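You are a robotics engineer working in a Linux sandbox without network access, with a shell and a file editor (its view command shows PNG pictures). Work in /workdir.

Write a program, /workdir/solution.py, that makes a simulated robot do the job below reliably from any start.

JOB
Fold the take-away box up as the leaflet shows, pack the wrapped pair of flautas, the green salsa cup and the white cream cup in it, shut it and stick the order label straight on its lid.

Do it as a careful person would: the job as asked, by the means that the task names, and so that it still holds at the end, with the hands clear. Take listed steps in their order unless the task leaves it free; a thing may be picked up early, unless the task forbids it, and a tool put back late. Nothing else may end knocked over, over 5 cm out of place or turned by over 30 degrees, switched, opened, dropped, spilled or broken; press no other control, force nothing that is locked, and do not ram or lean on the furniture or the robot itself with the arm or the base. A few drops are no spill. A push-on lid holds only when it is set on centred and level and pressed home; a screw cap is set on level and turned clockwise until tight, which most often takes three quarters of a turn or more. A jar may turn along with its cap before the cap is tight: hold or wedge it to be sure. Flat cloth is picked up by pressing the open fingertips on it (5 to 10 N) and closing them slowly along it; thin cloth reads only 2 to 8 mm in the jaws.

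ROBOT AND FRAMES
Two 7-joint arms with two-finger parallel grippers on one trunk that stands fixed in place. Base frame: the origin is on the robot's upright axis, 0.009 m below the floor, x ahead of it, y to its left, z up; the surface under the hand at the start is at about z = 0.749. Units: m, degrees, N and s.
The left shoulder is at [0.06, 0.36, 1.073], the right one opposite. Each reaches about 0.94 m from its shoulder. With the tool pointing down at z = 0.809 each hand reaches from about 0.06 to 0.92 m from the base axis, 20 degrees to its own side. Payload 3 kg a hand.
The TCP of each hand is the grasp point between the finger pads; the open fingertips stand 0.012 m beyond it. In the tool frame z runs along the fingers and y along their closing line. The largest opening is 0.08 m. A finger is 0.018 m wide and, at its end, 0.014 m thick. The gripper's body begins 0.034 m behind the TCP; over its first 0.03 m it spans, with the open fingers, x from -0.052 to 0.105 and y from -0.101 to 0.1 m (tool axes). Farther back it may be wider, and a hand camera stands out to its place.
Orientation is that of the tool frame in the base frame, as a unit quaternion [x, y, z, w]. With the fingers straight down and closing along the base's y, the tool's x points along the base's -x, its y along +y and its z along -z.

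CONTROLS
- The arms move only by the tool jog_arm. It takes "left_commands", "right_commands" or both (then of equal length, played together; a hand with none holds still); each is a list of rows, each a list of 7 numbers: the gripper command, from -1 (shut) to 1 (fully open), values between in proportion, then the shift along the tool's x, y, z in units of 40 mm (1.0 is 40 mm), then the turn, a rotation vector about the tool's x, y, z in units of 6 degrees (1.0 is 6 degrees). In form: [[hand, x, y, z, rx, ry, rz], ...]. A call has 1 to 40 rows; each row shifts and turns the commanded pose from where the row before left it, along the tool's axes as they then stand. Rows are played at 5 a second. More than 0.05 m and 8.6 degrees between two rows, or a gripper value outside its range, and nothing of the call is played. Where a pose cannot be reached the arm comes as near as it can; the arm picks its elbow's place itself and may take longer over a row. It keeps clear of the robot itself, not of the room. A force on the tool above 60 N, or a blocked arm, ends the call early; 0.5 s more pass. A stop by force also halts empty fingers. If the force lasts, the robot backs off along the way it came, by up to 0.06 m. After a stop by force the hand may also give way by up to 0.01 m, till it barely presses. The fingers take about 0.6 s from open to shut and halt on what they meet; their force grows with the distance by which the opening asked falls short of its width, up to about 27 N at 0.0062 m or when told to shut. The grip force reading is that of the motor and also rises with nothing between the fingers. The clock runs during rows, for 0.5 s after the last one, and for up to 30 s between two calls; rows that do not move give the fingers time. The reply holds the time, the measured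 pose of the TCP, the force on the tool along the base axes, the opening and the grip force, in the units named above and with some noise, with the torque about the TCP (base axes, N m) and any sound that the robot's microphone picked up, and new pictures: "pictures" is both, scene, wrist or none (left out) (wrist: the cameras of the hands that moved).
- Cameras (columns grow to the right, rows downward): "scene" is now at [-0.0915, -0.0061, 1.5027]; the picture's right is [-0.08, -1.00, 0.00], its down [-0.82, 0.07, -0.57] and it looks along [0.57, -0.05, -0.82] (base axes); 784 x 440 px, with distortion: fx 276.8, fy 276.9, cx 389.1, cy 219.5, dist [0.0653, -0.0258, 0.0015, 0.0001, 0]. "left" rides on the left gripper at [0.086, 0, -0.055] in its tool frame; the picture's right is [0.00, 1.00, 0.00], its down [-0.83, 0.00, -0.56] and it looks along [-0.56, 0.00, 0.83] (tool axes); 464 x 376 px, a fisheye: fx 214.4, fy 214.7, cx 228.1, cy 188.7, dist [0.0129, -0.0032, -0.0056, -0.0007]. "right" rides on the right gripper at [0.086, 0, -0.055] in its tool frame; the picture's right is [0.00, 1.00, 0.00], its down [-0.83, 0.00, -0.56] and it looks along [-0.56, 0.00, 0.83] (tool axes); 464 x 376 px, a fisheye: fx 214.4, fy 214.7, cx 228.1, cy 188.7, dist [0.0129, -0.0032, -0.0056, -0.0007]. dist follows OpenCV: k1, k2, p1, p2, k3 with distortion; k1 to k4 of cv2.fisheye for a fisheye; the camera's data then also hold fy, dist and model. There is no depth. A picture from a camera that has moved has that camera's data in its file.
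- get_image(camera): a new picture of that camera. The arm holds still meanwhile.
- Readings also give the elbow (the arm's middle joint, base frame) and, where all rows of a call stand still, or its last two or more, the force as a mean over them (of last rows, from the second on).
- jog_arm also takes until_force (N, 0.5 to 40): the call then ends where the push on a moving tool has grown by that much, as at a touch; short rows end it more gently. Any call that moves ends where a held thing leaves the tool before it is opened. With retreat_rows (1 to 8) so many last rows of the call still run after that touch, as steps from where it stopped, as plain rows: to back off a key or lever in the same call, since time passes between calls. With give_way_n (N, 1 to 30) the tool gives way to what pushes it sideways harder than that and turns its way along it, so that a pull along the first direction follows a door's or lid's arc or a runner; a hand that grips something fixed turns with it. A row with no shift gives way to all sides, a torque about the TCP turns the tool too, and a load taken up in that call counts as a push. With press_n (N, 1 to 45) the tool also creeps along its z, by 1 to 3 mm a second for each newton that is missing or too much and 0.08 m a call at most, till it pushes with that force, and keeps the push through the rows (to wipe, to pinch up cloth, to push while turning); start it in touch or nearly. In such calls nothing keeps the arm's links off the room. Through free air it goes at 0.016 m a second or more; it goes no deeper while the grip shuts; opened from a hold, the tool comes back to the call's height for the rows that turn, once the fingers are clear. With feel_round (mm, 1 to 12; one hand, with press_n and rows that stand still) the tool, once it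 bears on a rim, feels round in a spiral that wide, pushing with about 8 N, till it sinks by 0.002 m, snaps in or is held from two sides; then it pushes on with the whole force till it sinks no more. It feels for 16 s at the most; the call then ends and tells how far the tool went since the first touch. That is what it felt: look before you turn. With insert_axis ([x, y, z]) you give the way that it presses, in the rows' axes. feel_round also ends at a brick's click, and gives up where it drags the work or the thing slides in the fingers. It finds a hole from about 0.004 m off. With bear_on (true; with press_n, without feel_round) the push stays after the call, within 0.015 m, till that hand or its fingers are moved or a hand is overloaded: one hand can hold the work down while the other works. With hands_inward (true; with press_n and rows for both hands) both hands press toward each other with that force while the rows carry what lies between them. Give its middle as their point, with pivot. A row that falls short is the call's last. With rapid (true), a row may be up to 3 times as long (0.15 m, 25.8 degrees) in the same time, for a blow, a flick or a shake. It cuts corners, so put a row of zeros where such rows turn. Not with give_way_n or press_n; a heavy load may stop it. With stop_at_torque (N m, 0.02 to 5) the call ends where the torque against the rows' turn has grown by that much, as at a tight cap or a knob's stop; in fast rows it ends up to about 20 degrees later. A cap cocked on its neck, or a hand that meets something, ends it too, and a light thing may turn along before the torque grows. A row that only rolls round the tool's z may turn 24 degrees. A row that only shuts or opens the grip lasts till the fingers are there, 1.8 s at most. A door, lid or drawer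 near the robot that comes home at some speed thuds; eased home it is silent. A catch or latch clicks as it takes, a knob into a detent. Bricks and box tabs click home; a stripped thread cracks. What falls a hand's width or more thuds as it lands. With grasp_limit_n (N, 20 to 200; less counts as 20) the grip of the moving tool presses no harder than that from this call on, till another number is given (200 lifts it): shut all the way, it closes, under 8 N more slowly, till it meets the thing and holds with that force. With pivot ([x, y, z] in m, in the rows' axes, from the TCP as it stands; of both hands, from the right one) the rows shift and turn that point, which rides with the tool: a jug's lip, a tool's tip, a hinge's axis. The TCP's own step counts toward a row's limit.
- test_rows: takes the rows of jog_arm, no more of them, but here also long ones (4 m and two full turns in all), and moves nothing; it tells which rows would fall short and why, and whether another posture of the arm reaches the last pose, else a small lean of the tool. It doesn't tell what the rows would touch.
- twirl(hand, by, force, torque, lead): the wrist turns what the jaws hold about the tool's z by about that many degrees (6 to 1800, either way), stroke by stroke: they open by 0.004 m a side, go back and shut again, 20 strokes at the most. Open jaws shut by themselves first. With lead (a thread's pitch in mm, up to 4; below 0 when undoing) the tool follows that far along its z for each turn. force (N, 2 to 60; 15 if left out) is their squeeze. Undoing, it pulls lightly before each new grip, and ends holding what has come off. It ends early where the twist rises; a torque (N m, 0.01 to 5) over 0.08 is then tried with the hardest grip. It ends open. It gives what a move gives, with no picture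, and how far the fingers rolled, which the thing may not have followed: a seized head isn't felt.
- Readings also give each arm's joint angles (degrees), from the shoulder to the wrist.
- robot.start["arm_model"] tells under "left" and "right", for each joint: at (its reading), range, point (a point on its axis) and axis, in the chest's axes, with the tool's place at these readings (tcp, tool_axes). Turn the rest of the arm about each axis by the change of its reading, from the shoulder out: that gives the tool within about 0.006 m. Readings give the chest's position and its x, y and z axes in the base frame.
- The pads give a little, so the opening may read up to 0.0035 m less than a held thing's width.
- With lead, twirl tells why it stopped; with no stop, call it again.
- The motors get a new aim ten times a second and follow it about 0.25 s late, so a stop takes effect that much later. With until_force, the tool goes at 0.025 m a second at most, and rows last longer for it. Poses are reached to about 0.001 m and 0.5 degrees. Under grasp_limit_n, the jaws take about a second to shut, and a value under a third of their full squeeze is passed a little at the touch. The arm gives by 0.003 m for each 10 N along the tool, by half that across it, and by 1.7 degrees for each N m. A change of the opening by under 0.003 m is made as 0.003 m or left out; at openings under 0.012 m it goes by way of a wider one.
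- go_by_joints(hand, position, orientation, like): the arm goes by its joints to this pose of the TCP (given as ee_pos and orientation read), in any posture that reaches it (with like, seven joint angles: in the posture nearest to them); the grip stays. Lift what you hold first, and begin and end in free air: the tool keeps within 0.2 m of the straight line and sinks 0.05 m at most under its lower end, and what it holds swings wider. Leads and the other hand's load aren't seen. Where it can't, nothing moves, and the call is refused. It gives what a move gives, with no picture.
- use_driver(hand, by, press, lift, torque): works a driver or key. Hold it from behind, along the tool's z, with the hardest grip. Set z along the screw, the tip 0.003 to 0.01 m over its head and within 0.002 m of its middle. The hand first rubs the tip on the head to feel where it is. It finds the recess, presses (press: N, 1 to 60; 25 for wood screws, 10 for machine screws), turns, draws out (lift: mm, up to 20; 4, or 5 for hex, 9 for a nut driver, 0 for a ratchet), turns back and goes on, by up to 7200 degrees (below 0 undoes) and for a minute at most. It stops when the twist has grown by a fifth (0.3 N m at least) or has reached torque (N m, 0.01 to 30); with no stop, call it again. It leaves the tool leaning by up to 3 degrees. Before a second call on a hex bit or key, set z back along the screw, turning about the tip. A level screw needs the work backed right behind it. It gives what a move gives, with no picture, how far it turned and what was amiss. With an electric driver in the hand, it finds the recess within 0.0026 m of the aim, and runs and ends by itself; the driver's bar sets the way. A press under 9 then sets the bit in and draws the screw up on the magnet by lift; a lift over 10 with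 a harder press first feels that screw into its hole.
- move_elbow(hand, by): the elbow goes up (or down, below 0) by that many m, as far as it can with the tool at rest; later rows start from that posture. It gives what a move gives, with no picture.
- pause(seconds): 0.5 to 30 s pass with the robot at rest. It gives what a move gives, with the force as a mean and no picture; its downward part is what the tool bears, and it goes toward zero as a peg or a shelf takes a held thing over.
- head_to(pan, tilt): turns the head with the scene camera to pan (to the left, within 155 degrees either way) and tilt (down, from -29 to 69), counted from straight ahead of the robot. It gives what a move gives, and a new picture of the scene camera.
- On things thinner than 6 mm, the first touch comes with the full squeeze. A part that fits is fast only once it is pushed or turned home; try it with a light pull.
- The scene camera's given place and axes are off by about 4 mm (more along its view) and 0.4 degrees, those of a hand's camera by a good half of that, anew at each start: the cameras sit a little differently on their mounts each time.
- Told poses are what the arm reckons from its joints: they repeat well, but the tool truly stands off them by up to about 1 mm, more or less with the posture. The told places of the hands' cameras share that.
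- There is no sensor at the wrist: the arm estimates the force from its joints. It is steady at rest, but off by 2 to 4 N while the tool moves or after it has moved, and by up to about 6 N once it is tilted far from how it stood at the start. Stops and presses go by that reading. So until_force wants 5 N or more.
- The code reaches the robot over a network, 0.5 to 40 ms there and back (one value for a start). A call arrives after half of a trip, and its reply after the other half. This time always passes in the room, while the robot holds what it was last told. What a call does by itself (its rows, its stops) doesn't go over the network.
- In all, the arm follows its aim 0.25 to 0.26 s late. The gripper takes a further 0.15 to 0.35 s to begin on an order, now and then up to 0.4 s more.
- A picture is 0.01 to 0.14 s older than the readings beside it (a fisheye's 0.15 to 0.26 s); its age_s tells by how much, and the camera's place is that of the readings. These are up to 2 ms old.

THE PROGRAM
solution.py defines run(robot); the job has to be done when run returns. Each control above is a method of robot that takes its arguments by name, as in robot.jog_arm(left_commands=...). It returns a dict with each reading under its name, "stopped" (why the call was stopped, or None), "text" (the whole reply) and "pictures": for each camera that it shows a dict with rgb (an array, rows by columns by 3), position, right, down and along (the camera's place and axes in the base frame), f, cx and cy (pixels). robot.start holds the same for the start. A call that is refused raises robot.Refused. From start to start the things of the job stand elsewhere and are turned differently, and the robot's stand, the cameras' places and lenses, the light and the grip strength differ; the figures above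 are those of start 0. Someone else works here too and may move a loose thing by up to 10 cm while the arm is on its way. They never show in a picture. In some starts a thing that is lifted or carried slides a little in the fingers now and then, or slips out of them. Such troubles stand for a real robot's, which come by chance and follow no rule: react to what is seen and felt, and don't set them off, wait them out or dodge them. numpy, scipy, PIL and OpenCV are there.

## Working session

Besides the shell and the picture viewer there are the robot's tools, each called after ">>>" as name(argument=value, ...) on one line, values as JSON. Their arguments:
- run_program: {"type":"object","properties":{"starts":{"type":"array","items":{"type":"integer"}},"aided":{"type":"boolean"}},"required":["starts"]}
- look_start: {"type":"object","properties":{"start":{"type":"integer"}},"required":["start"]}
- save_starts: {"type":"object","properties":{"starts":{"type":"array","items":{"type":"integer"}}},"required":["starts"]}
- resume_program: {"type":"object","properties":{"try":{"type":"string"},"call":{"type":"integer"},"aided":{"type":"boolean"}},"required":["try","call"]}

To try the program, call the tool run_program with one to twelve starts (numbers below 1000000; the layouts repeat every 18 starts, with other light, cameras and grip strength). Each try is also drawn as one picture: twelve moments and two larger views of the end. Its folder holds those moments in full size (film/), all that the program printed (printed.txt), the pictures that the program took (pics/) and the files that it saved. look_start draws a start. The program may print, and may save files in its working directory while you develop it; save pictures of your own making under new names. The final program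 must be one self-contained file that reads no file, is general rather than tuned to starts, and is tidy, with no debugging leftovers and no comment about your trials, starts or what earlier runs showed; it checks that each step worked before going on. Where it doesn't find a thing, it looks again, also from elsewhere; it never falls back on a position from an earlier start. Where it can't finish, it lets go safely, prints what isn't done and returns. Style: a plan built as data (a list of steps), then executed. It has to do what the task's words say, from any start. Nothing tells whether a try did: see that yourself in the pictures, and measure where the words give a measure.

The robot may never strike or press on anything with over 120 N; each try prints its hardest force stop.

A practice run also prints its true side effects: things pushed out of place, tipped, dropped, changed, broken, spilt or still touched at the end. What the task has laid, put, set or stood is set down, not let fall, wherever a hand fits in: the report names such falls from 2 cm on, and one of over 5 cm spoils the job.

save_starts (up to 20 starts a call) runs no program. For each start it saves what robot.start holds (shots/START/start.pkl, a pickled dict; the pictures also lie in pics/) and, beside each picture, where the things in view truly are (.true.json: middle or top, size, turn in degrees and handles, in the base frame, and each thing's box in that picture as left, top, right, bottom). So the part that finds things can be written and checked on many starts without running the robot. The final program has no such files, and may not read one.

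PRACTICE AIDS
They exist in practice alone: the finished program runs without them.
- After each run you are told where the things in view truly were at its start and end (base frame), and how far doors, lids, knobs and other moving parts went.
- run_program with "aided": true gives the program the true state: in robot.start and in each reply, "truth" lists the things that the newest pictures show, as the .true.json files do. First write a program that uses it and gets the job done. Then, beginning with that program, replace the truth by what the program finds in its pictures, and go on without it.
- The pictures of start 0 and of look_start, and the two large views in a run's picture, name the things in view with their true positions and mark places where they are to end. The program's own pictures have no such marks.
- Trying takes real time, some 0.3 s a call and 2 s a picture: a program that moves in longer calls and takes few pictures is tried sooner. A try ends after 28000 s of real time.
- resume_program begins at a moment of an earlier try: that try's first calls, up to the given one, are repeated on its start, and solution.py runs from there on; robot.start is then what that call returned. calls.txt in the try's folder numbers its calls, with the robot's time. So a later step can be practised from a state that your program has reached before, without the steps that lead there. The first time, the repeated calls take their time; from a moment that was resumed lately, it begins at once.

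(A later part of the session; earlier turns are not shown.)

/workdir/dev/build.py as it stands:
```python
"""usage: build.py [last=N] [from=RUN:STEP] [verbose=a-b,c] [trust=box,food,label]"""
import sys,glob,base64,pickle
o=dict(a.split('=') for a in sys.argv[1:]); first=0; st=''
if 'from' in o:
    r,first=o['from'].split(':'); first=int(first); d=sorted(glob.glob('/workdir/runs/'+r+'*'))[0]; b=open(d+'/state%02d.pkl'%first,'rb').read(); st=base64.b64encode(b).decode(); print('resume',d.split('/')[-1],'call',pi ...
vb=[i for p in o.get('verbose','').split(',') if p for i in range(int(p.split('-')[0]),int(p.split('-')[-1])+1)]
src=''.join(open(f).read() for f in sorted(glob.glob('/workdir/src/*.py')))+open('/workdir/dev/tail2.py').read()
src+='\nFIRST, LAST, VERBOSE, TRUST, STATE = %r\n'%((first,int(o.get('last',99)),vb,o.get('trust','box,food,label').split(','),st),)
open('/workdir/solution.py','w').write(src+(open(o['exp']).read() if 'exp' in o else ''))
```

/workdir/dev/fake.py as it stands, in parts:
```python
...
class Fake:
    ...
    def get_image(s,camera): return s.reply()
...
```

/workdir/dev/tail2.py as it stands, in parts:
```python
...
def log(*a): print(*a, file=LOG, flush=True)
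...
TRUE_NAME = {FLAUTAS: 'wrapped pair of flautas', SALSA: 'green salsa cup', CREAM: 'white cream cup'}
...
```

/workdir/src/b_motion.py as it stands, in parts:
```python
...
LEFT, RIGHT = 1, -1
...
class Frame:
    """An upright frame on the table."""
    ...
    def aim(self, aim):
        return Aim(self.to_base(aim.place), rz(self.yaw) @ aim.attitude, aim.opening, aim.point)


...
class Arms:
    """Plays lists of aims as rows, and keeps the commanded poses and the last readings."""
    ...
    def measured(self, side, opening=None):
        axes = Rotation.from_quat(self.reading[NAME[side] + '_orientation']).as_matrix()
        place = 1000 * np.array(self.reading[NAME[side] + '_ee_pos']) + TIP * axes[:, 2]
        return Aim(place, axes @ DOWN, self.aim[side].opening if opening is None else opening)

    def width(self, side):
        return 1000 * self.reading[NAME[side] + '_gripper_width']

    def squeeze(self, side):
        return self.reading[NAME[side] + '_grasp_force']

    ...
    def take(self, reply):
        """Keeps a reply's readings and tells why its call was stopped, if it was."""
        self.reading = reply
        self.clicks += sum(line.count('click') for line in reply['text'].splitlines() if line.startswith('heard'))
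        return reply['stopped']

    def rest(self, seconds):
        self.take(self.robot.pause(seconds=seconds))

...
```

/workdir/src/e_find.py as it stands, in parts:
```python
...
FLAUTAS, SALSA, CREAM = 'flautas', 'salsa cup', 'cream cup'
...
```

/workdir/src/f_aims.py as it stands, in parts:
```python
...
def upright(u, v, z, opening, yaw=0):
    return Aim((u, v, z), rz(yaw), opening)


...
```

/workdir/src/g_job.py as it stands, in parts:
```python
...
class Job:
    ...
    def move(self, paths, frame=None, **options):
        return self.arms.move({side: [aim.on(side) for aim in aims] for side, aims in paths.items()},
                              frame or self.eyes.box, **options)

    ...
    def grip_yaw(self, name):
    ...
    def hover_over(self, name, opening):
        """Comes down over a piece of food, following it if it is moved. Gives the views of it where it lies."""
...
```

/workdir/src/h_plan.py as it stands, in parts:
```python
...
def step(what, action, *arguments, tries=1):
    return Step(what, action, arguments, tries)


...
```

>>> run_program(starts=[13], aided=true)

```text
start 13: the program ran to its end; ended at 28 s after 26 calls; force stops 0; side effects: order salsa is still touched; picture: runs/077_start13/film.png
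truly, at the start (base frame, m): take-away box middle [0.533, 0.114, 0.746], turned -134.0 degrees; wrapped pair of flautas middle [0.5, 0.517, 0.765], turned -22.0 degrees; take-away box inside top [0.536, 0.111, 0.748], turned -134.0 degrees; green salsa cup middle [0.428, 0.447, 0.765], turned -22.0 degrees; white cream cup middle [0.502, 0.417, 0.765], turned -22.0 degrees; order label middle [0.533, -0.37, 0.82], turned -63.0 degrees; take-away box right back ear middle [0.515, -0.038, 0.746], turned to 0.0 degrees (shut 90.0, open 0.0); take-away box right outer wall middle [0.443, 0.02, 0.746], turned to 0.0 degrees (shut 90.0, open 0.0); take-away box back wall middle [0.6, 0.05, 0.746], turned to -0.0 degrees (shut 90.0, open 0.0); take-away box right wall top middle [0.419, -0.006, 0.746], turned to 0.0 degrees (shut 90.0, open 0.0); take-away box right lid wing middle [0.591, -0.094, 0.746], turned to 0.0 degrees (shut 90.0, open 0.0); pink prep board middle [0.48, 0.468, 0.749], turned -22.0 degrees; take-away box right inner wall middle [0.396, -0.03, 0.746], turned to 0.0 degrees (shut 90.0, open 0.0); take-away box lid middle [0.666, -0.013, 0.746], turned to 0.0 degrees (shut 90.0, open 0.0); take-away box right front ear middle [0.382, 0.088, 0.746], turned to -0.0 degrees (shut 90.0, open 0.0); take-away box front wall middle [0.466, 0.178, 0.746], turned to 0.0 degrees (shut 90.0, open 0.0)
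truly, at the end (base frame, m): take-away box middle [0.533, 0.114, 0.746], turned -134.0 degrees; wrapped pair of flautas middle [0.5, 0.517, 0.765], turned -22.0 degrees; take-away box inside top [0.536, 0.111, 0.748], turned -134.0 degrees; green salsa cup middle [0.428, 0.447, 0.765], turned -22.0 degrees; white cream cup middle [0.502, 0.417, 0.765], turned -22.0 degrees; order label middle [0.533, -0.37, 0.82], turned -63.0 degrees; pink prep board middle [0.48, 0.468, 0.749], turned -22.0 degrees; take-away box right lid wing middle [0.591, -0.094, 0.746], turned to 0.0 degrees (shut 90.0, open 0.0); take-away box right back ear middle [0.515, -0.038, 0.746], turned to 0.0 degrees (shut 90.0, open 0.0); take-away box lid middle [0.666, -0.013, 0.746], turned to 0.0 degrees (shut 90.0, open 0.0); take-away box left front ear middle [0.551, 0.266, 0.746], turned to -0.0 degrees (shut 90.0, open 0.0); take-away box back wall middle [0.6, 0.05, 0.746], turned to -0.0 degrees (shut 90.0, open 0.0); take-away box tuck flap middle [0.73, -0.074, 0.746], turned to -0.0 degrees (shut 90.0, open 0.0); take-away box right outer wall middle [0.443, 0.02, 0.746], turned to 0.0 degrees (shut 90.0, open 0.0); take-away box right wall top middle [0.419, -0.006, 0.746], turned to 0.0 degrees (shut 90.0, open 0.0); take-away box right inner wall middle [0.396, -0.03, 0.746], turned to 0.0 degrees (shut 90.0, open 0.0)
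truly, parts that move: take-away box right back ear turns from 90 (shut) to 0 (open) degrees: 0 at the start, 0 to 0 on the way, 0 at the end; take-away box right outer wall turns from 90 (shut) to 0 (open) degrees: 0 at the start, 0 to 0 on the way, 0 at the end; take-away box back wall turns from 90 (shut) to 0 (open) degrees: -0 at the start, -0 to -0 on the way, -0 at the end; take-away box right wall top turns from 90 (shut) to 0 (open) degrees: 0 at the start, 0 to 0 on the way, 0 at the end; take-away box right lid wing turns from 90 (shut) to 0 (open) degrees: 0 at the start, 0 to 0 on the way, 0 at the end; take-away box right inner wall turns from 90 (shut) to 0 (open) degrees: 0 at the start, 0 to 0 on the way, 0 at the end; take-away box lid turns from 90 (shut) to 0 (open) degrees: 0 at the start, 0 to 0 on the way, 0 at the end; take-away box right front ear turns from 90 (shut) to 0 (open) degrees: -0 at the start, -0 to -0 on the way, -0 at the end
```

```bash
cd /workdir && grep -h -A8 'TROUBLE' runs/077*/log.txt; grep -h CURVE runs/077*/log.txt
```

```text
CURVE ['stopped', 'text', 'taken', 'truth', 'pictures'] taken
```

```bash
cd /workdir && cat > tmp/e78.py <<'E'

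def curve(job):
    A,E,R=job.arms,job.eyes,job.robot
    for name in (SALSA,CREAM):
        job.hover_over(name,80)
        t=R.all[TRUE_NAME[name]]; D=1000*t['size'][1]; spot=Frame(*E.food[name].origin[:2],1000*t['foot_top_z'][0],job.grip_yaw(name))
        go=lambda z,w,**k: Arms.move(A,{LEFT:[upright(0,0,z,w)]},spot,**k)
        rd=lambda: '%.1f/%.0f%s'%(A.width(LEFT)-D,A.squeeze(LEFT),'CRACK' if 'crack' in A.reading['text'] else '')
        def lifted(): R.get_image(camera='left'); return 1000*R.all[TRUE_NAME[name]]['foot_top_z'][0]-spot.origin[2]
        go(15,D+14,speed=60)
        if name==SALSA and D>55:
            for n in (1,2,3):
                out=[]
                for k in range(8):
                    go(16.5,D+5+k,wait=2); t0=A.reading['t']; Arms.move(A,{LEFT:[upright(0,0,16.5-.7*(i+1),D-4.5) for i in range(n)]},spot); o='%.1f:'%(A.reading['t']-t0)+rd(); A.rest(.5); out.append(o+'>'+rd())
                log('CURVE',' '.join(out))
        elif name==CREAM and D<55:
            for d in (-.5,-.9,-1.2,-1.5,-1.8):
                go(15,D+4,wait=2); t0=A.reading['t']; go(15,D+d,wait=4); o='%.1fs '%(A.reading['t']-t0)+rd(); go(25,D+d,wait=2); log('CURVE fine',d,o,rd(),lifted()); go(15,D+d)
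        else:
            A.take(R.twirl(hand='left',by=-6,force=5,lead=-1)); log('CURVE twirl',rd(),A.reading['stopped'],[l for l in A.reading['text'].split('\n') if not l.startswith(('left_','right_','chest','head'))]); A.rest(1); log('CURVE',rd())
            w=A.width(LEFT); A.aim[LEFT]=A.measured(LEFT,w); go(40,w,wait=3); log('CURVE',rd(),lifted()); go(15,w)
        go(15,76,wait=3); go(80,76)
PLAN=[PLAN[0],step('curve',curve)]
E
python dev/build.py exp=tmp/e78.py
```

```text
(no output)
```

>>> run_program(starts=[12,13], aided=true)

```text
start 12: the program ran to its end; ended at 132 s after 113 calls; force stops 0; side effects: none; picture: runs/078_start12/film.png
truly, at the start (base frame, m): take-away box middle [0.587, -0.03, 0.735], turned -119.0 degrees; wrapped pair of flautas middle [0.617, 0.378, 0.754], turned -74.0 degrees; take-away box inside top [0.591, -0.032, 0.736], turned -119.0 degrees; green salsa cup middle [0.517, 0.39, 0.754], turned -74.0 degrees; white cream cup middle [0.538, 0.314, 0.754], turned -74.0 degrees; order label middle [0.573, -0.389, 0.809], turned -72.0 degrees; pink prep board middle [0.565, 0.363, 0.737], turned -74.0 degrees; take-away box right back ear middle [0.608, -0.182, 0.735], turned to 0.0 degrees (shut 90.0, open 0.0); take-away box right outer wall middle [0.524, -0.144, 0.735], turned to 0.0 degrees (shut 90.0, open 0.0); take-away box right wall top middle [0.507, -0.175, 0.735], turned to 0.0 degrees (shut 90.0, open 0.0); take-away box right inner wall middle [0.491, -0.205, 0.735], turned to 0.0 degrees (shut 90.0, open 0.0); take-away box right lid wing middle [0.696, -0.217, 0.735], turned to 0.0 degrees (shut 90.0, open 0.0); take-away box back wall middle [0.669, -0.075, 0.735],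 turned to -0.0 degrees (shut 90.0, open 0.0); label feeder middle [0.597, -0.381, 0.771], turned -72.0 degrees; take-away box right front ear middle [0.448, -0.093, 0.735], turned to -0.0 degrees (shut 90.0, open 0.0); take-away box lid middle [0.749, -0.12, 0.735], turned to -0.0 degrees (shut 90.0, open 0.0)
truly, at the end (base frame, m): take-away box middle [0.587, -0.03, 0.735], turned -119.0 degrees; wrapped pair of flautas middle [0.618, 0.378, 0.754], turned -74.0 degrees; take-away box inside top [0.591, -0.032, 0.736], turned -119.0 degrees; green salsa cup middle [0.516, 0.392, 0.754], turned -74.0 degrees; white cream cup middle [0.54, 0.314, 0.754], turned -68.0 degrees; order label middle [0.573, -0.389, 0.809], turned -72.0 degrees; pink prep board middle [0.566, 0.363, 0.737], turned -74.0 degrees; take-away box right lid wing middle [0.696, -0.217, 0.735], turned to 0.0 degrees (shut 90.0, open 0.0); take-away box right back ear middle [0.608, -0.182, 0.735], turned to 0.0 degrees (shut 90.0, open 0.0); take-away box left front ear middle [0.566, 0.121, 0.735], turned to -0.0 degrees (shut 90.0, open 0.0); take-away box lid middle [0.749, -0.12, 0.735], turned to -0.0 degrees (shut 90.0, open 0.0); take-away box back wall middle [0.669, -0.075, 0.735], turned to -0.0 degrees (shut 90.0, open 0.0); label feeder middle [0.597, -0.381, 0.771], turned -72.0 degrees; take-away box right outer wall middle [0.524, -0.144, 0.735], turned to 0.0 degrees (shut 90.0, open 0.0); take-away box right wall top middle [0.507, -0.175, 0.735], turned to 0.0 degrees (shut 90.0, open 0.0); take-away box left inner wall middle [0.683, 0.144, 0.735], turned to 0.0 degrees (shut 90.0, open 0.0)
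truly, parts that move: take-away box right back ear turns from 90 (shut) to 0 (open) degrees: 0 at the start, 0 to 0 on the way, 0 at the end; take-away box right outer wall turns from 90 (shut) to 0 (open) degrees: 0 at the start, 0 to 0 on the way, 0 at the end; take-away box right wall top turns from 90 (shut) to 0 (open) degrees: 0 at the start, 0 to 0 on the way, 0 at the end; take-away box right inner wall turns from 90 (shut) to 0 (open) degrees: 0 at the start, 0 to 0 on the way, 0 at the end; take-away box right lid wing turns from 90 (shut) to 0 (open) degrees: 0 at the start, 0 to 0 on the way, 0 at the end; take-away box back wall turns from 90 (shut) to 0 (open) degrees: -0 at the start, -0 to -0 on the way, -0 at the end; take-away box right front ear turns from 90 (shut) to 0 (open) degrees: -0 at the start, -0 to -0 on the way, -0 at the end; take-away box lid turns from 90 (shut) to 0 (open) degrees: -0 at the start, -0 to -0 on the way, -0 at the end

start 13: the program ran to its end; ended at 75 s after 66 calls; force stops 0; side effects: order salsa broken; order cream broken; picture: runs/078_start13/film.png
truly, at the start (base frame, m): take-away box middle [0.533, 0.114, 0.746], turned -134.0 degrees; wrapped pair of flautas middle [0.5, 0.517, 0.765], turned -22.0 degrees; take-away box inside top [0.536, 0.111, 0.748], turned -134.0 degrees; green salsa cup middle [0.428, 0.447, 0.765], turned -22.0 degrees; white cream cup middle [0.502, 0.417, 0.765], turned -22.0 degrees; order label middle [0.533, -0.37, 0.82], turned -63.0 degrees; take-away box right back ear middle [0.515, -0.038, 0.746], turned to 0.0 degrees (shut 90.0, open 0.0); take-away box right outer wall middle [0.443, 0.02, 0.746], turned to 0.0 degrees (shut 90.0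, open 0.0); take-away box back wall middle [0.6, 0.05, 0.746], turned to -0.0 degrees (shut 90.0, open 0.0); take-away box right wall top middle [0.419, -0.006, 0.746], turned to 0.0 degrees (shut 90.0, open 0.0); take-away box right lid wing middle [0.591, -0.094, 0.746], turned to 0.0 degrees (shut 90.0, open 0.0); pink prep board middle [0.48, 0.468, 0.749], turned -22.0 degrees; take-away box right inner wall middle [0.396, -0.03, 0.746], turned to 0.0 degrees (shut 90.0, open 0.0); take-away box lid middle [0.666, -0.013, 0.746], turned to 0.0 degrees (shut 90.0, open 0.0); take-away box right front ear middle [0.382, 0.088, 0.746], turned to -0.0 degrees (shut 90.0, open 0.0); take-away box front wall middle [0.466, 0.178, 0.746], turned to 0.0 degrees (shut 90.0, open 0.0)
truly, at the end (base frame, m): take-away box middle [0.533, 0.114, 0.746], turned -134.0 degrees; wrapped pair of flautas middle [0.5, 0.517, 0.765], turned -22.0 degrees; take-away box inside top [0.536, 0.111, 0.748], turned -134.0 degrees; green salsa cup middle [0.428, 0.447, 0.765], turned -18.0 degrees; white cream cup middle [0.502, 0.416, 0.765], turned -22.0 degrees; order label middle [0.533, -0.37, 0.82], turned -63.0 degrees; pink prep board middle [0.48, 0.468, 0.749], turned -22.0 degrees; take-away box right lid wing middle [0.591, -0.094, 0.746], turned to 0.0 degrees (shut 90.0, open 0.0); take-away box left front ear middle [0.551, 0.266, 0.746], turned to -0.0 degrees (shut 90.0, open 0.0); take-away box right back ear middle [0.515, -0.038, 0.746], turned to 0.0 degrees (shut 90.0, open 0.0); take-away box lid middle [0.666, -0.013, 0.746], turned to 0.0 degrees (shut 90.0, open 0.0); take-away box back wall middle [0.6, 0.05, 0.746], turned to -0.0 degrees (shut 90.0, open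 0.0); take-away box tuck flap middle [0.73, -0.074, 0.746], turned to -0.0 degrees (shut 90.0, open 0.0); take-away box left inner wall middle [0.67, 0.258, 0.746], turned to 0.0 degrees (shut 90.0, open 0.0); take-away box left wall top middle [0.646, 0.233, 0.746], turned to 0.0 degrees (shut 90.0, open 0.0); take-away box right outer wall middle [0.443, 0.02, 0.746], turned to 0.0 degrees (shut 90.0, open 0.0)
truly, parts that move: take-away box right back ear turns from 90 (shut) to 0 (open) degrees: 0 at the start, 0 to 0 on the way, 0 at the end; take-away box right outer wall turns from 90 (shut) to 0 (open) degrees: 0 at the start, 0 to 0 on the way, 0 at the end; take-away box back wall turns from 90 (shut) to 0 (open) degrees: -0 at the start, -0 to -0 on the way, -0 at the end; take-away box right wall top turns from 90 (shut) to 0 (open) degrees: 0 at the start, 0 to 0 on the way, 0 at the end; take-away box right lid wing turns from 90 (shut) to 0 (open) degrees: 0 at the start, 0 to 0 on the way, 0 at the end; take-away box right inner wall turns from 90 (shut) to 0 (open) degrees: 0 at the start, 0 to 0 on the way, 0 at the end; take-away box lid turns from 90 (shut) to 0 (open) degrees: 0 at the start, 0 to 0 on the way, 0 at the end; take-away box right front ear turns from 90 (shut) to 0 (open) degrees: -0 at the start, -0 to -0 on the way, -0 at the end
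```

```bash
cd /workdir && grep -h -A8 'TROUBLE' runs/078*/log.txt | cut -c1-200; grep -h CURVE runs/078*/log.txt
```

```text
CURVE 1.1:-1.4/8>-1.4/8 0.9:-1.4/9>-1.4/9 0.9:-1.4/9>-1.4/10 1.1:-1.4/9>-1.4/9 1.1:-1.4/10>-1.4/9 1.1:-1.4/9>-1.4/9 1.1:-1.4/10>-1.4/8 1.3:-1.4/9>-1.4/9
CURVE 1.3:-1.4/9>-1.4/9 1.3:-1.4/8>-1.4/9 1.1:-1.4/9>-1.4/9 1.1:-1.4/9>-1.4/9 1.3:-1.4/9>-1.4/9 1.3:-1.4/9>-1.4/9 1.3:-1.4/9>-1.4/8 1.3:-1.4/9>-1.4/9
CURVE 1.5:-1.4/8>-1.4/8 1.5:-1.4/9>-1.4/10 1.7:-1.4/10>-1.4/9 1.5:-1.4/9>-1.4/8 1.5:-1.4/9>-1.4/9 1.5:-1.4/9>-1.4/9 1.5:-1.4/9>-1.4/9 1.9:-1.4/9>-1.4/9
CURVE twirl 12.4/0 None ['t: 126.3', 'fingers rolled: -6.0', 'strokes: 1']
CURVE 12.4/0
CURVE 12.4/0 0.0
CURVE twirl 2.0/0CRACK None ['t: 31.3', 'heard: crack', 'fingers rolled: -6.0', 'strokes: 1']
CURVE 2.0/0
CURVE 2.0/0 0.0
CURVE fine -0.5 1.9s 0.1/0 0.1/0 0.0
CURVE fine -0.9 1.9s -0.7/1 -0.7/0 10.0
CURVE fine -1.2 2.1s -2.6/3 -2.6/3 10.0
CURVE fine -1.5 2.1s -2.6/3 -2.6/3 11.0
CURVE fine -1.8 2.1s -1.8/0CRACK -1.8/0 0.0
```

```bash
cd /workdir && wc -l src/*.py
```

```text
   13 src/a_head.py
  227 src/b_motion.py
   52 src/c_box.py
  226 src/d_sight.py
  148 src/e_find.py
  129 src/f_aims.py
  572 src/g_job.py
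   71 src/h_plan.py
 1438 total
```

```bash
cd /workdir && cat src/a_head.py src/b_motion.py src/c_box.py
```

```text
"""Folds the take-away box, packs it, shuts it and labels it.

Lengths are in mm and angles in degrees. The box frame has its origin on the table
under the middle of the box's floor, u (x) toward the lid, v (y) to the left, z up.
"""
import re
from collections import namedtuple

import cv2
import numpy as np
from scipy import ndimage
from scipy.spatial.transform import Rotation


# ---------------------------------------------------------------- poses and motion

LEFT, RIGHT = 1, -1
NAME = {LEFT: 'left', RIGHT: 'right'}
SHOULDER = {LEFT: np.array([60.0, 360.0]), RIGHT: np.array([60.0, -360.0])}
TIP = 12.0
DOWN = np.diag([-1.0, 1.0, -1.0])
MIRROR = np.diag([1.0, -1.0, 1.0])


class Trouble(Exception):
    """A step did not go as planned."""


def sin(angle):
    return np.sin(np.radians(angle))


def cos(angle):
    return np.cos(np.radians(angle))


def wrap(angle, period=360.0):
    return (angle + period / 2) % period - period / 2


def rx(a):
    return np.array([[1, 0, 0], [0, cos(a), -sin(a)], [0, sin(a), cos(a)]])


def ry(a):
    return np.array([[cos(a), 0, sin(a)], [0, 1, 0], [-sin(a), 0, cos(a)]])


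def rz(a):
    return np.array([[cos(a), -sin(a), 0], [sin(a), cos(a), 0], [0, 0, 1]])


def turn_between(a, b):
    """The rotation vector, in a's axes, that turns a into b."""
    return Rotation.from_matrix(a.T @ b).as_rotvec(degrees=True)


class Aim:
    """A place for a point of the hand, with the hand's attitude and opening.

    The attitude is the turn from the upright hand that has its camera toward -x.
    The point is given in tool axes from the middle between the fingertips.
    """

    def __init__(self, place, attitude, opening=0.0, point=(0, 0, 0)):
        self.place = np.array(place, float)
        self.attitude = attitude
        self.opening = opening
        self.point = np.array(point, float)

    @property
    def axes(self):
        return self.attitude @ DOWN

    def at(self, point):
        return self.place + self.axes @ (np.array(point, float) - self.point)

    def but(self, shift=(0, 0, 0), back=0.0, opening=None):
        """The same aim, shifted, drawn back along the fingers or opened otherwise."""
        return Aim(self.place + shift - back * self.axes[:, 2], self.attitude,
                   self.opening if opening is None else opening, self.point)

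    def turned(self, turn, about):
        return Aim(turn @ (self.place - about) + about, turn @ self.attitude, self.opening, self.point)

    def on(self, side):
        """This aim, written for the right side, on the given side."""
        if side == RIGHT:
            return self
        return Aim(MIRROR @ self.place, MIRROR @ self.attitude @ MIRROR, self.opening, MIRROR @ self.point)


class Frame:
    """An upright frame on the table."""

    def __init__(self, x, y, z, yaw):
        self.origin = np.array([x, y, z], float)
        self.yaw = float(yaw)

    def to_base(self, points):
        return np.asarray(points, float) @ rz(self.yaw).T + self.origin

    def from_base(self, points):
        return (np.asarray(points, float) - self.origin) @ rz(self.yaw)

    def gap(self, other):
        """How far a point 60 mm from the origin may move on the way to the other frame."""
        return np.linalg.norm(self.origin - other.origin) + 60 * abs(sin(self.yaw - other.yaw))

    def aim(self, aim):
        return Aim(self.to_base(aim.place), rz(self.yaw) @ aim.attitude, aim.opening, aim.point)


BASE = Frame(0, 0, 0, 0)


def lean_and_yaw(attitude, side):
    """Splits an attitude into a lean and a yaw within the wrist's range on that side."""
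    up = attitude[:, 2]
    axis = np.array([-up[1], up[0], 0.0])
    lean = axis * np.arctan2(np.hypot(*up[:2]), up[2]) / max(np.hypot(*up[:2]), 1e-9)
    rest = Rotation.from_rotvec(-lean).as_matrix() @ attitude
    return lean, wrap(np.degrees(np.arctan2(rest[1, 0], rest[0, 0])) + 45 * side) - 45 * side


def row(start, end):
    """The jog row that leads from one aim to the next."""
    shift = (end.at((0, 0, -TIP)) - start.at((0, 0, -TIP))) @ start.axes
    return [end.opening / 40 - 1, *(shift / 40), *(turn_between(start.axes, end.axes) / 6)]


def between(side, start, end, count, ease=False):
    """So many evenly spaced aims from start to end. With ease the opening changes evenly too."""
    (lean0, yaw0), (lean1, yaw1) = lean_and_yaw(start.attitude, side), lean_and_yaw(end.attitude, side)
    origin, opening = start.at(end.point), start.opening if ease else end.opening
    return [Aim(origin + share * (end.place - origin),
                Rotation.from_rotvec(lean0 + share * (lean1 - lean0)).as_matrix() @ rz(yaw0 + share * (yaw1 - yaw0)),
                opening + share * (end.opening - opening), end.point) for share in np.arange(1, count + 1) / count]


def row_count(side, start, end, speed, ease):
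    way = max(np.linalg.norm(end.place - start.at(end.point)), ease * abs(end.opening - start.opening))
    count = max(1, int(np.ceil(way / (speed / 5))))
    while True:
        aims = [start] + between(side, start, end, count)
        rows = np.array([row(a, b) for a, b in zip(aims, aims[1:])])
        if np.linalg.norm(rows[:, 1:4], axis=1).max() < 1.15 and np.linalg.norm(rows[:, 4:], axis=1).max() < 1.35:
            return count
        count += 1


class Arms:
    """Plays lists of aims as rows, and keeps the commanded poses and the last readings."""

    def __init__(self, robot):
        self.robot = robot
        self.reading = robot.start
        self.clicks = 0
        self.aim = {side: self.measured(side, min(self.width(side), 80.0)) for side in NAME}

    def measured(self, side, opening=None):
        axes = Rotation.from_quat(self.reading[NAME[side] + '_orientation']).as_matrix()
        place = 1000 * np.array(self.reading[NAME[side] + '_ee_pos']) + TIP * axes[:, 2]
        return Aim(place, axes @ DOWN, self.aim[side].opening if opening is None else opening)

    def width(self, side):
        return 1000 * self.reading[NAME[side] + '_gripper_width']

    def squeeze(self, side):
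        return self.reading[NAME[side] + '_grasp_force']

    def force(self, side):
        return np.array(self.reading.get(NAME[side] + '_mean force', self.reading[NAME[side] + '_force']))

    def take(self, reply):
        """Keeps a reply's readings and tells why its call was stopped, if it was."""
        self.reading = reply
        self.clicks += sum(line.count('click') for line in reply['text'].splitlines() if line.startswith('heard'))
        return reply['stopped']

    def rest(self, seconds):
        self.take(self.robot.pause(seconds=seconds))

    def steps(self, paths, speed, ease=False):
        """One aim a row for each hand, so that the hands pass their aims in step."""
        paths = {side: [self.aim[side]] + path for side, path in paths.items()}
        steps = {side: [] for side in paths}
        for i in range(max(map(len, paths.values())) - 1):
            legs = {side: (path[min(i, len(path) - 1)], path[min(i + 1, len(path) - 1)]) for side, path in paths.items()}
            count = max(row_count(side, *leg, speed, ease) for side, leg in legs.items())
            for side, leg in legs.items():
                steps[side] += between(side, *leg, count, ease)
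        if ease:  # the fingers lag behind the arm, so they get their orders a row early
            steps = {side: [a.but(opening=b.opening) for a, b in zip(aims, aims[1:] + aims[-1:])]
                     for side, aims in steps.items()}
        return steps

    def arrive(self, side, aims):
        """Notes the commanded pose. Rows are relative, so it is taken from the readings where it may have strayed."""
        aim, now = aims[-1], self.measured(side, aims[-1].opening)
        way, miss = (np.linalg.norm(now.place - other.at((0, 0, 0))) for other in (self.aim[side], aim))
        fell_short = re.search(NAME[side] + ' hand out of reach', self.reading['text'])
        free = np.linalg.norm(self.force(side)) < 6
        strayed = miss > 1.2 or np.linalg.norm(turn_between(aim.axes, now.axes)) > 0.8
        self.aim[side] = now if strayed and (free and way > 80 or fell_short and (free or miss > 8)) else aim

    def move(self, paths, frame=BASE, speed=240.0, wait=0, ease=False, **options):
        """Leads the hands through their lists of aims. Tells whether a touch ended it."""
        steps = self.steps({side: [frame.aim(aim) for aim in path] for side, path in paths.items()}, speed, ease)
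        steps = {side: aims + aims[-1:] * wait for side, aims in steps.items()}
        while any(steps.values()):
            commands = {NAME[side] + '_commands': [row(a, b) for a, b in zip([self.aim[side]] + aims, aims[:40])]
                        for side, aims in steps.items()}
            stop = self.take(self.robot.jog_arm(**commands, **options))
            if not stop:
                for side, aims in steps.items():
                    self.arrive(side, aims[:40])
                steps = {side: aims[40:] for side, aims in steps.items()}
                continue
            asked, self.aim = self.aim, {side: self.measured(side, min(self.width(side), 80.0)) for side in NAME}
            for side in NAME:
                self.aim[side].opening = steps.get(side, [asked[side]])[-1].opening
            if 'until_force' in options and 'as much as was asked' in stop:
                return True
            if 'left the tool' not in stop:
                raise Trouble(stop)
            # Card that slides between open fingers is reported as lost; the grips are checked by their width.
            done = int(re.search(r'row (\d+)', stop).group(1)) if 'row ' in stop else 40
            rest = {side: steps[side][done:] or steps[side][-1:] if side in steps else [asked[side]] for side in NAME}
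            steps = self.steps(rest, max(speed, 60.0))
        return False

    def settle_arm(self, side, aim, like):
        """Takes the hand to an aim by the arm's joints, into a posture like the given one."""
        stop = self.take(self.robot.go_by_joints(
            hand=NAME[side], position=(aim.at((0, 0, -TIP)) / 1000).tolist(),
            orientation=Rotation.from_matrix(aim.axes).as_quat().tolist(), like=like))
        self.aim[side] = self.measured(side)
        if stop:
            raise Trouble(stop)

# ---------------------------------------------------------------- the box's cut

CARD = 2.6
HALF_DEPTH, HALF_WIDTH, WALL = 61.5, 98.3, 63.0


def cut_pattern():
    """The panels of the flat blank: name -> (parent, point on the crease, crease axis, outline)."""
    def both_sides(half):
        return half + [(u, -v) for u, v in reversed(half)]

    def both_ends(half):
        return half + [(-u, v) for u, v in reversed(half)]

    panels = {
        'floor': (None, None, None, both_sides([(-61.5, 98.3), (61.5, 98.3)])),
        'front': ('floor', (-61.5, 0), (0, 1), both_sides([(-114.5, 3), (-118, 8), (-124.5, 10), (-124.5, 95), (-61.5, 95)])),
        'back': ('floor', (61.5, 0), (0, -1), both_sides([(61.5, 95), (124.5, 95)])),
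        'lid': ('back', (124.5, 0), (0, -1), both_sides([(124.5, 87), (244, 87)])),
        'tuck': ('lid', (244, 0), (0, -1), both_sides([(244, 81), (284, 81), (294, 76), (300, 65)])),
    }
    ear = [(63.5, 95), (63.5, 150), (105, 150), (119, 127), (121, 95)]
    wing = [(127.5, 87), (131, 100), (137, 110), (147, 120), (160, 130), (177, 140), (218, 140), (237, 87)]
    for side, name in NAME.items():
        for panel, parent, crease, outline in (
                ('front ear', 'front', 95, [(-u, v) for u, v in ear]),
                ('back ear', 'back', 95, ear),
                ('wing', 'lid', 87, wing),
                ('outer', 'floor', 98.3, both_ends([(61.5, 98.3), (61.5, 161.3)])),
                ('top', name + ' outer', 161.3, both_ends([(58, 161.3), (58, 168)])),
                ('inner', name + ' top', 168, both_ends([(58, 168), (55.5, 227.5)]))):
            panels[f'{name} {panel}'] = (parent, (0, side * crease), (side, 0), [(u, side * v) for u, v in outline])
    return panels


PANELS = cut_pattern()


def folded(angles, skin=0.0):
    """The panels' outlines in the box frame, so far off the card's middle, with the creases bent by these angles."""
    placed, outlines = {}, []
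    for name, (parent, crease, axis, outline) in PANELS.items():
        turn, shift = np.eye(3), np.array([0, 0, CARD / 2])
        if parent:
            bend = ry(axis[1] * angles.get(name, 0)) if axis[1] else rx(axis[0] * angles.get(name, 0))
            turn, shift = placed[parent]
            turn, shift = turn @ bend, shift + turn @ (np.eye(3) - bend) @ (*crease, 0)
        placed[name] = turn, shift
        outlines.append(np.array(outline, float) @ turn[:, :2].T + shift + skin * turn[:, 2])
    return outlines
```

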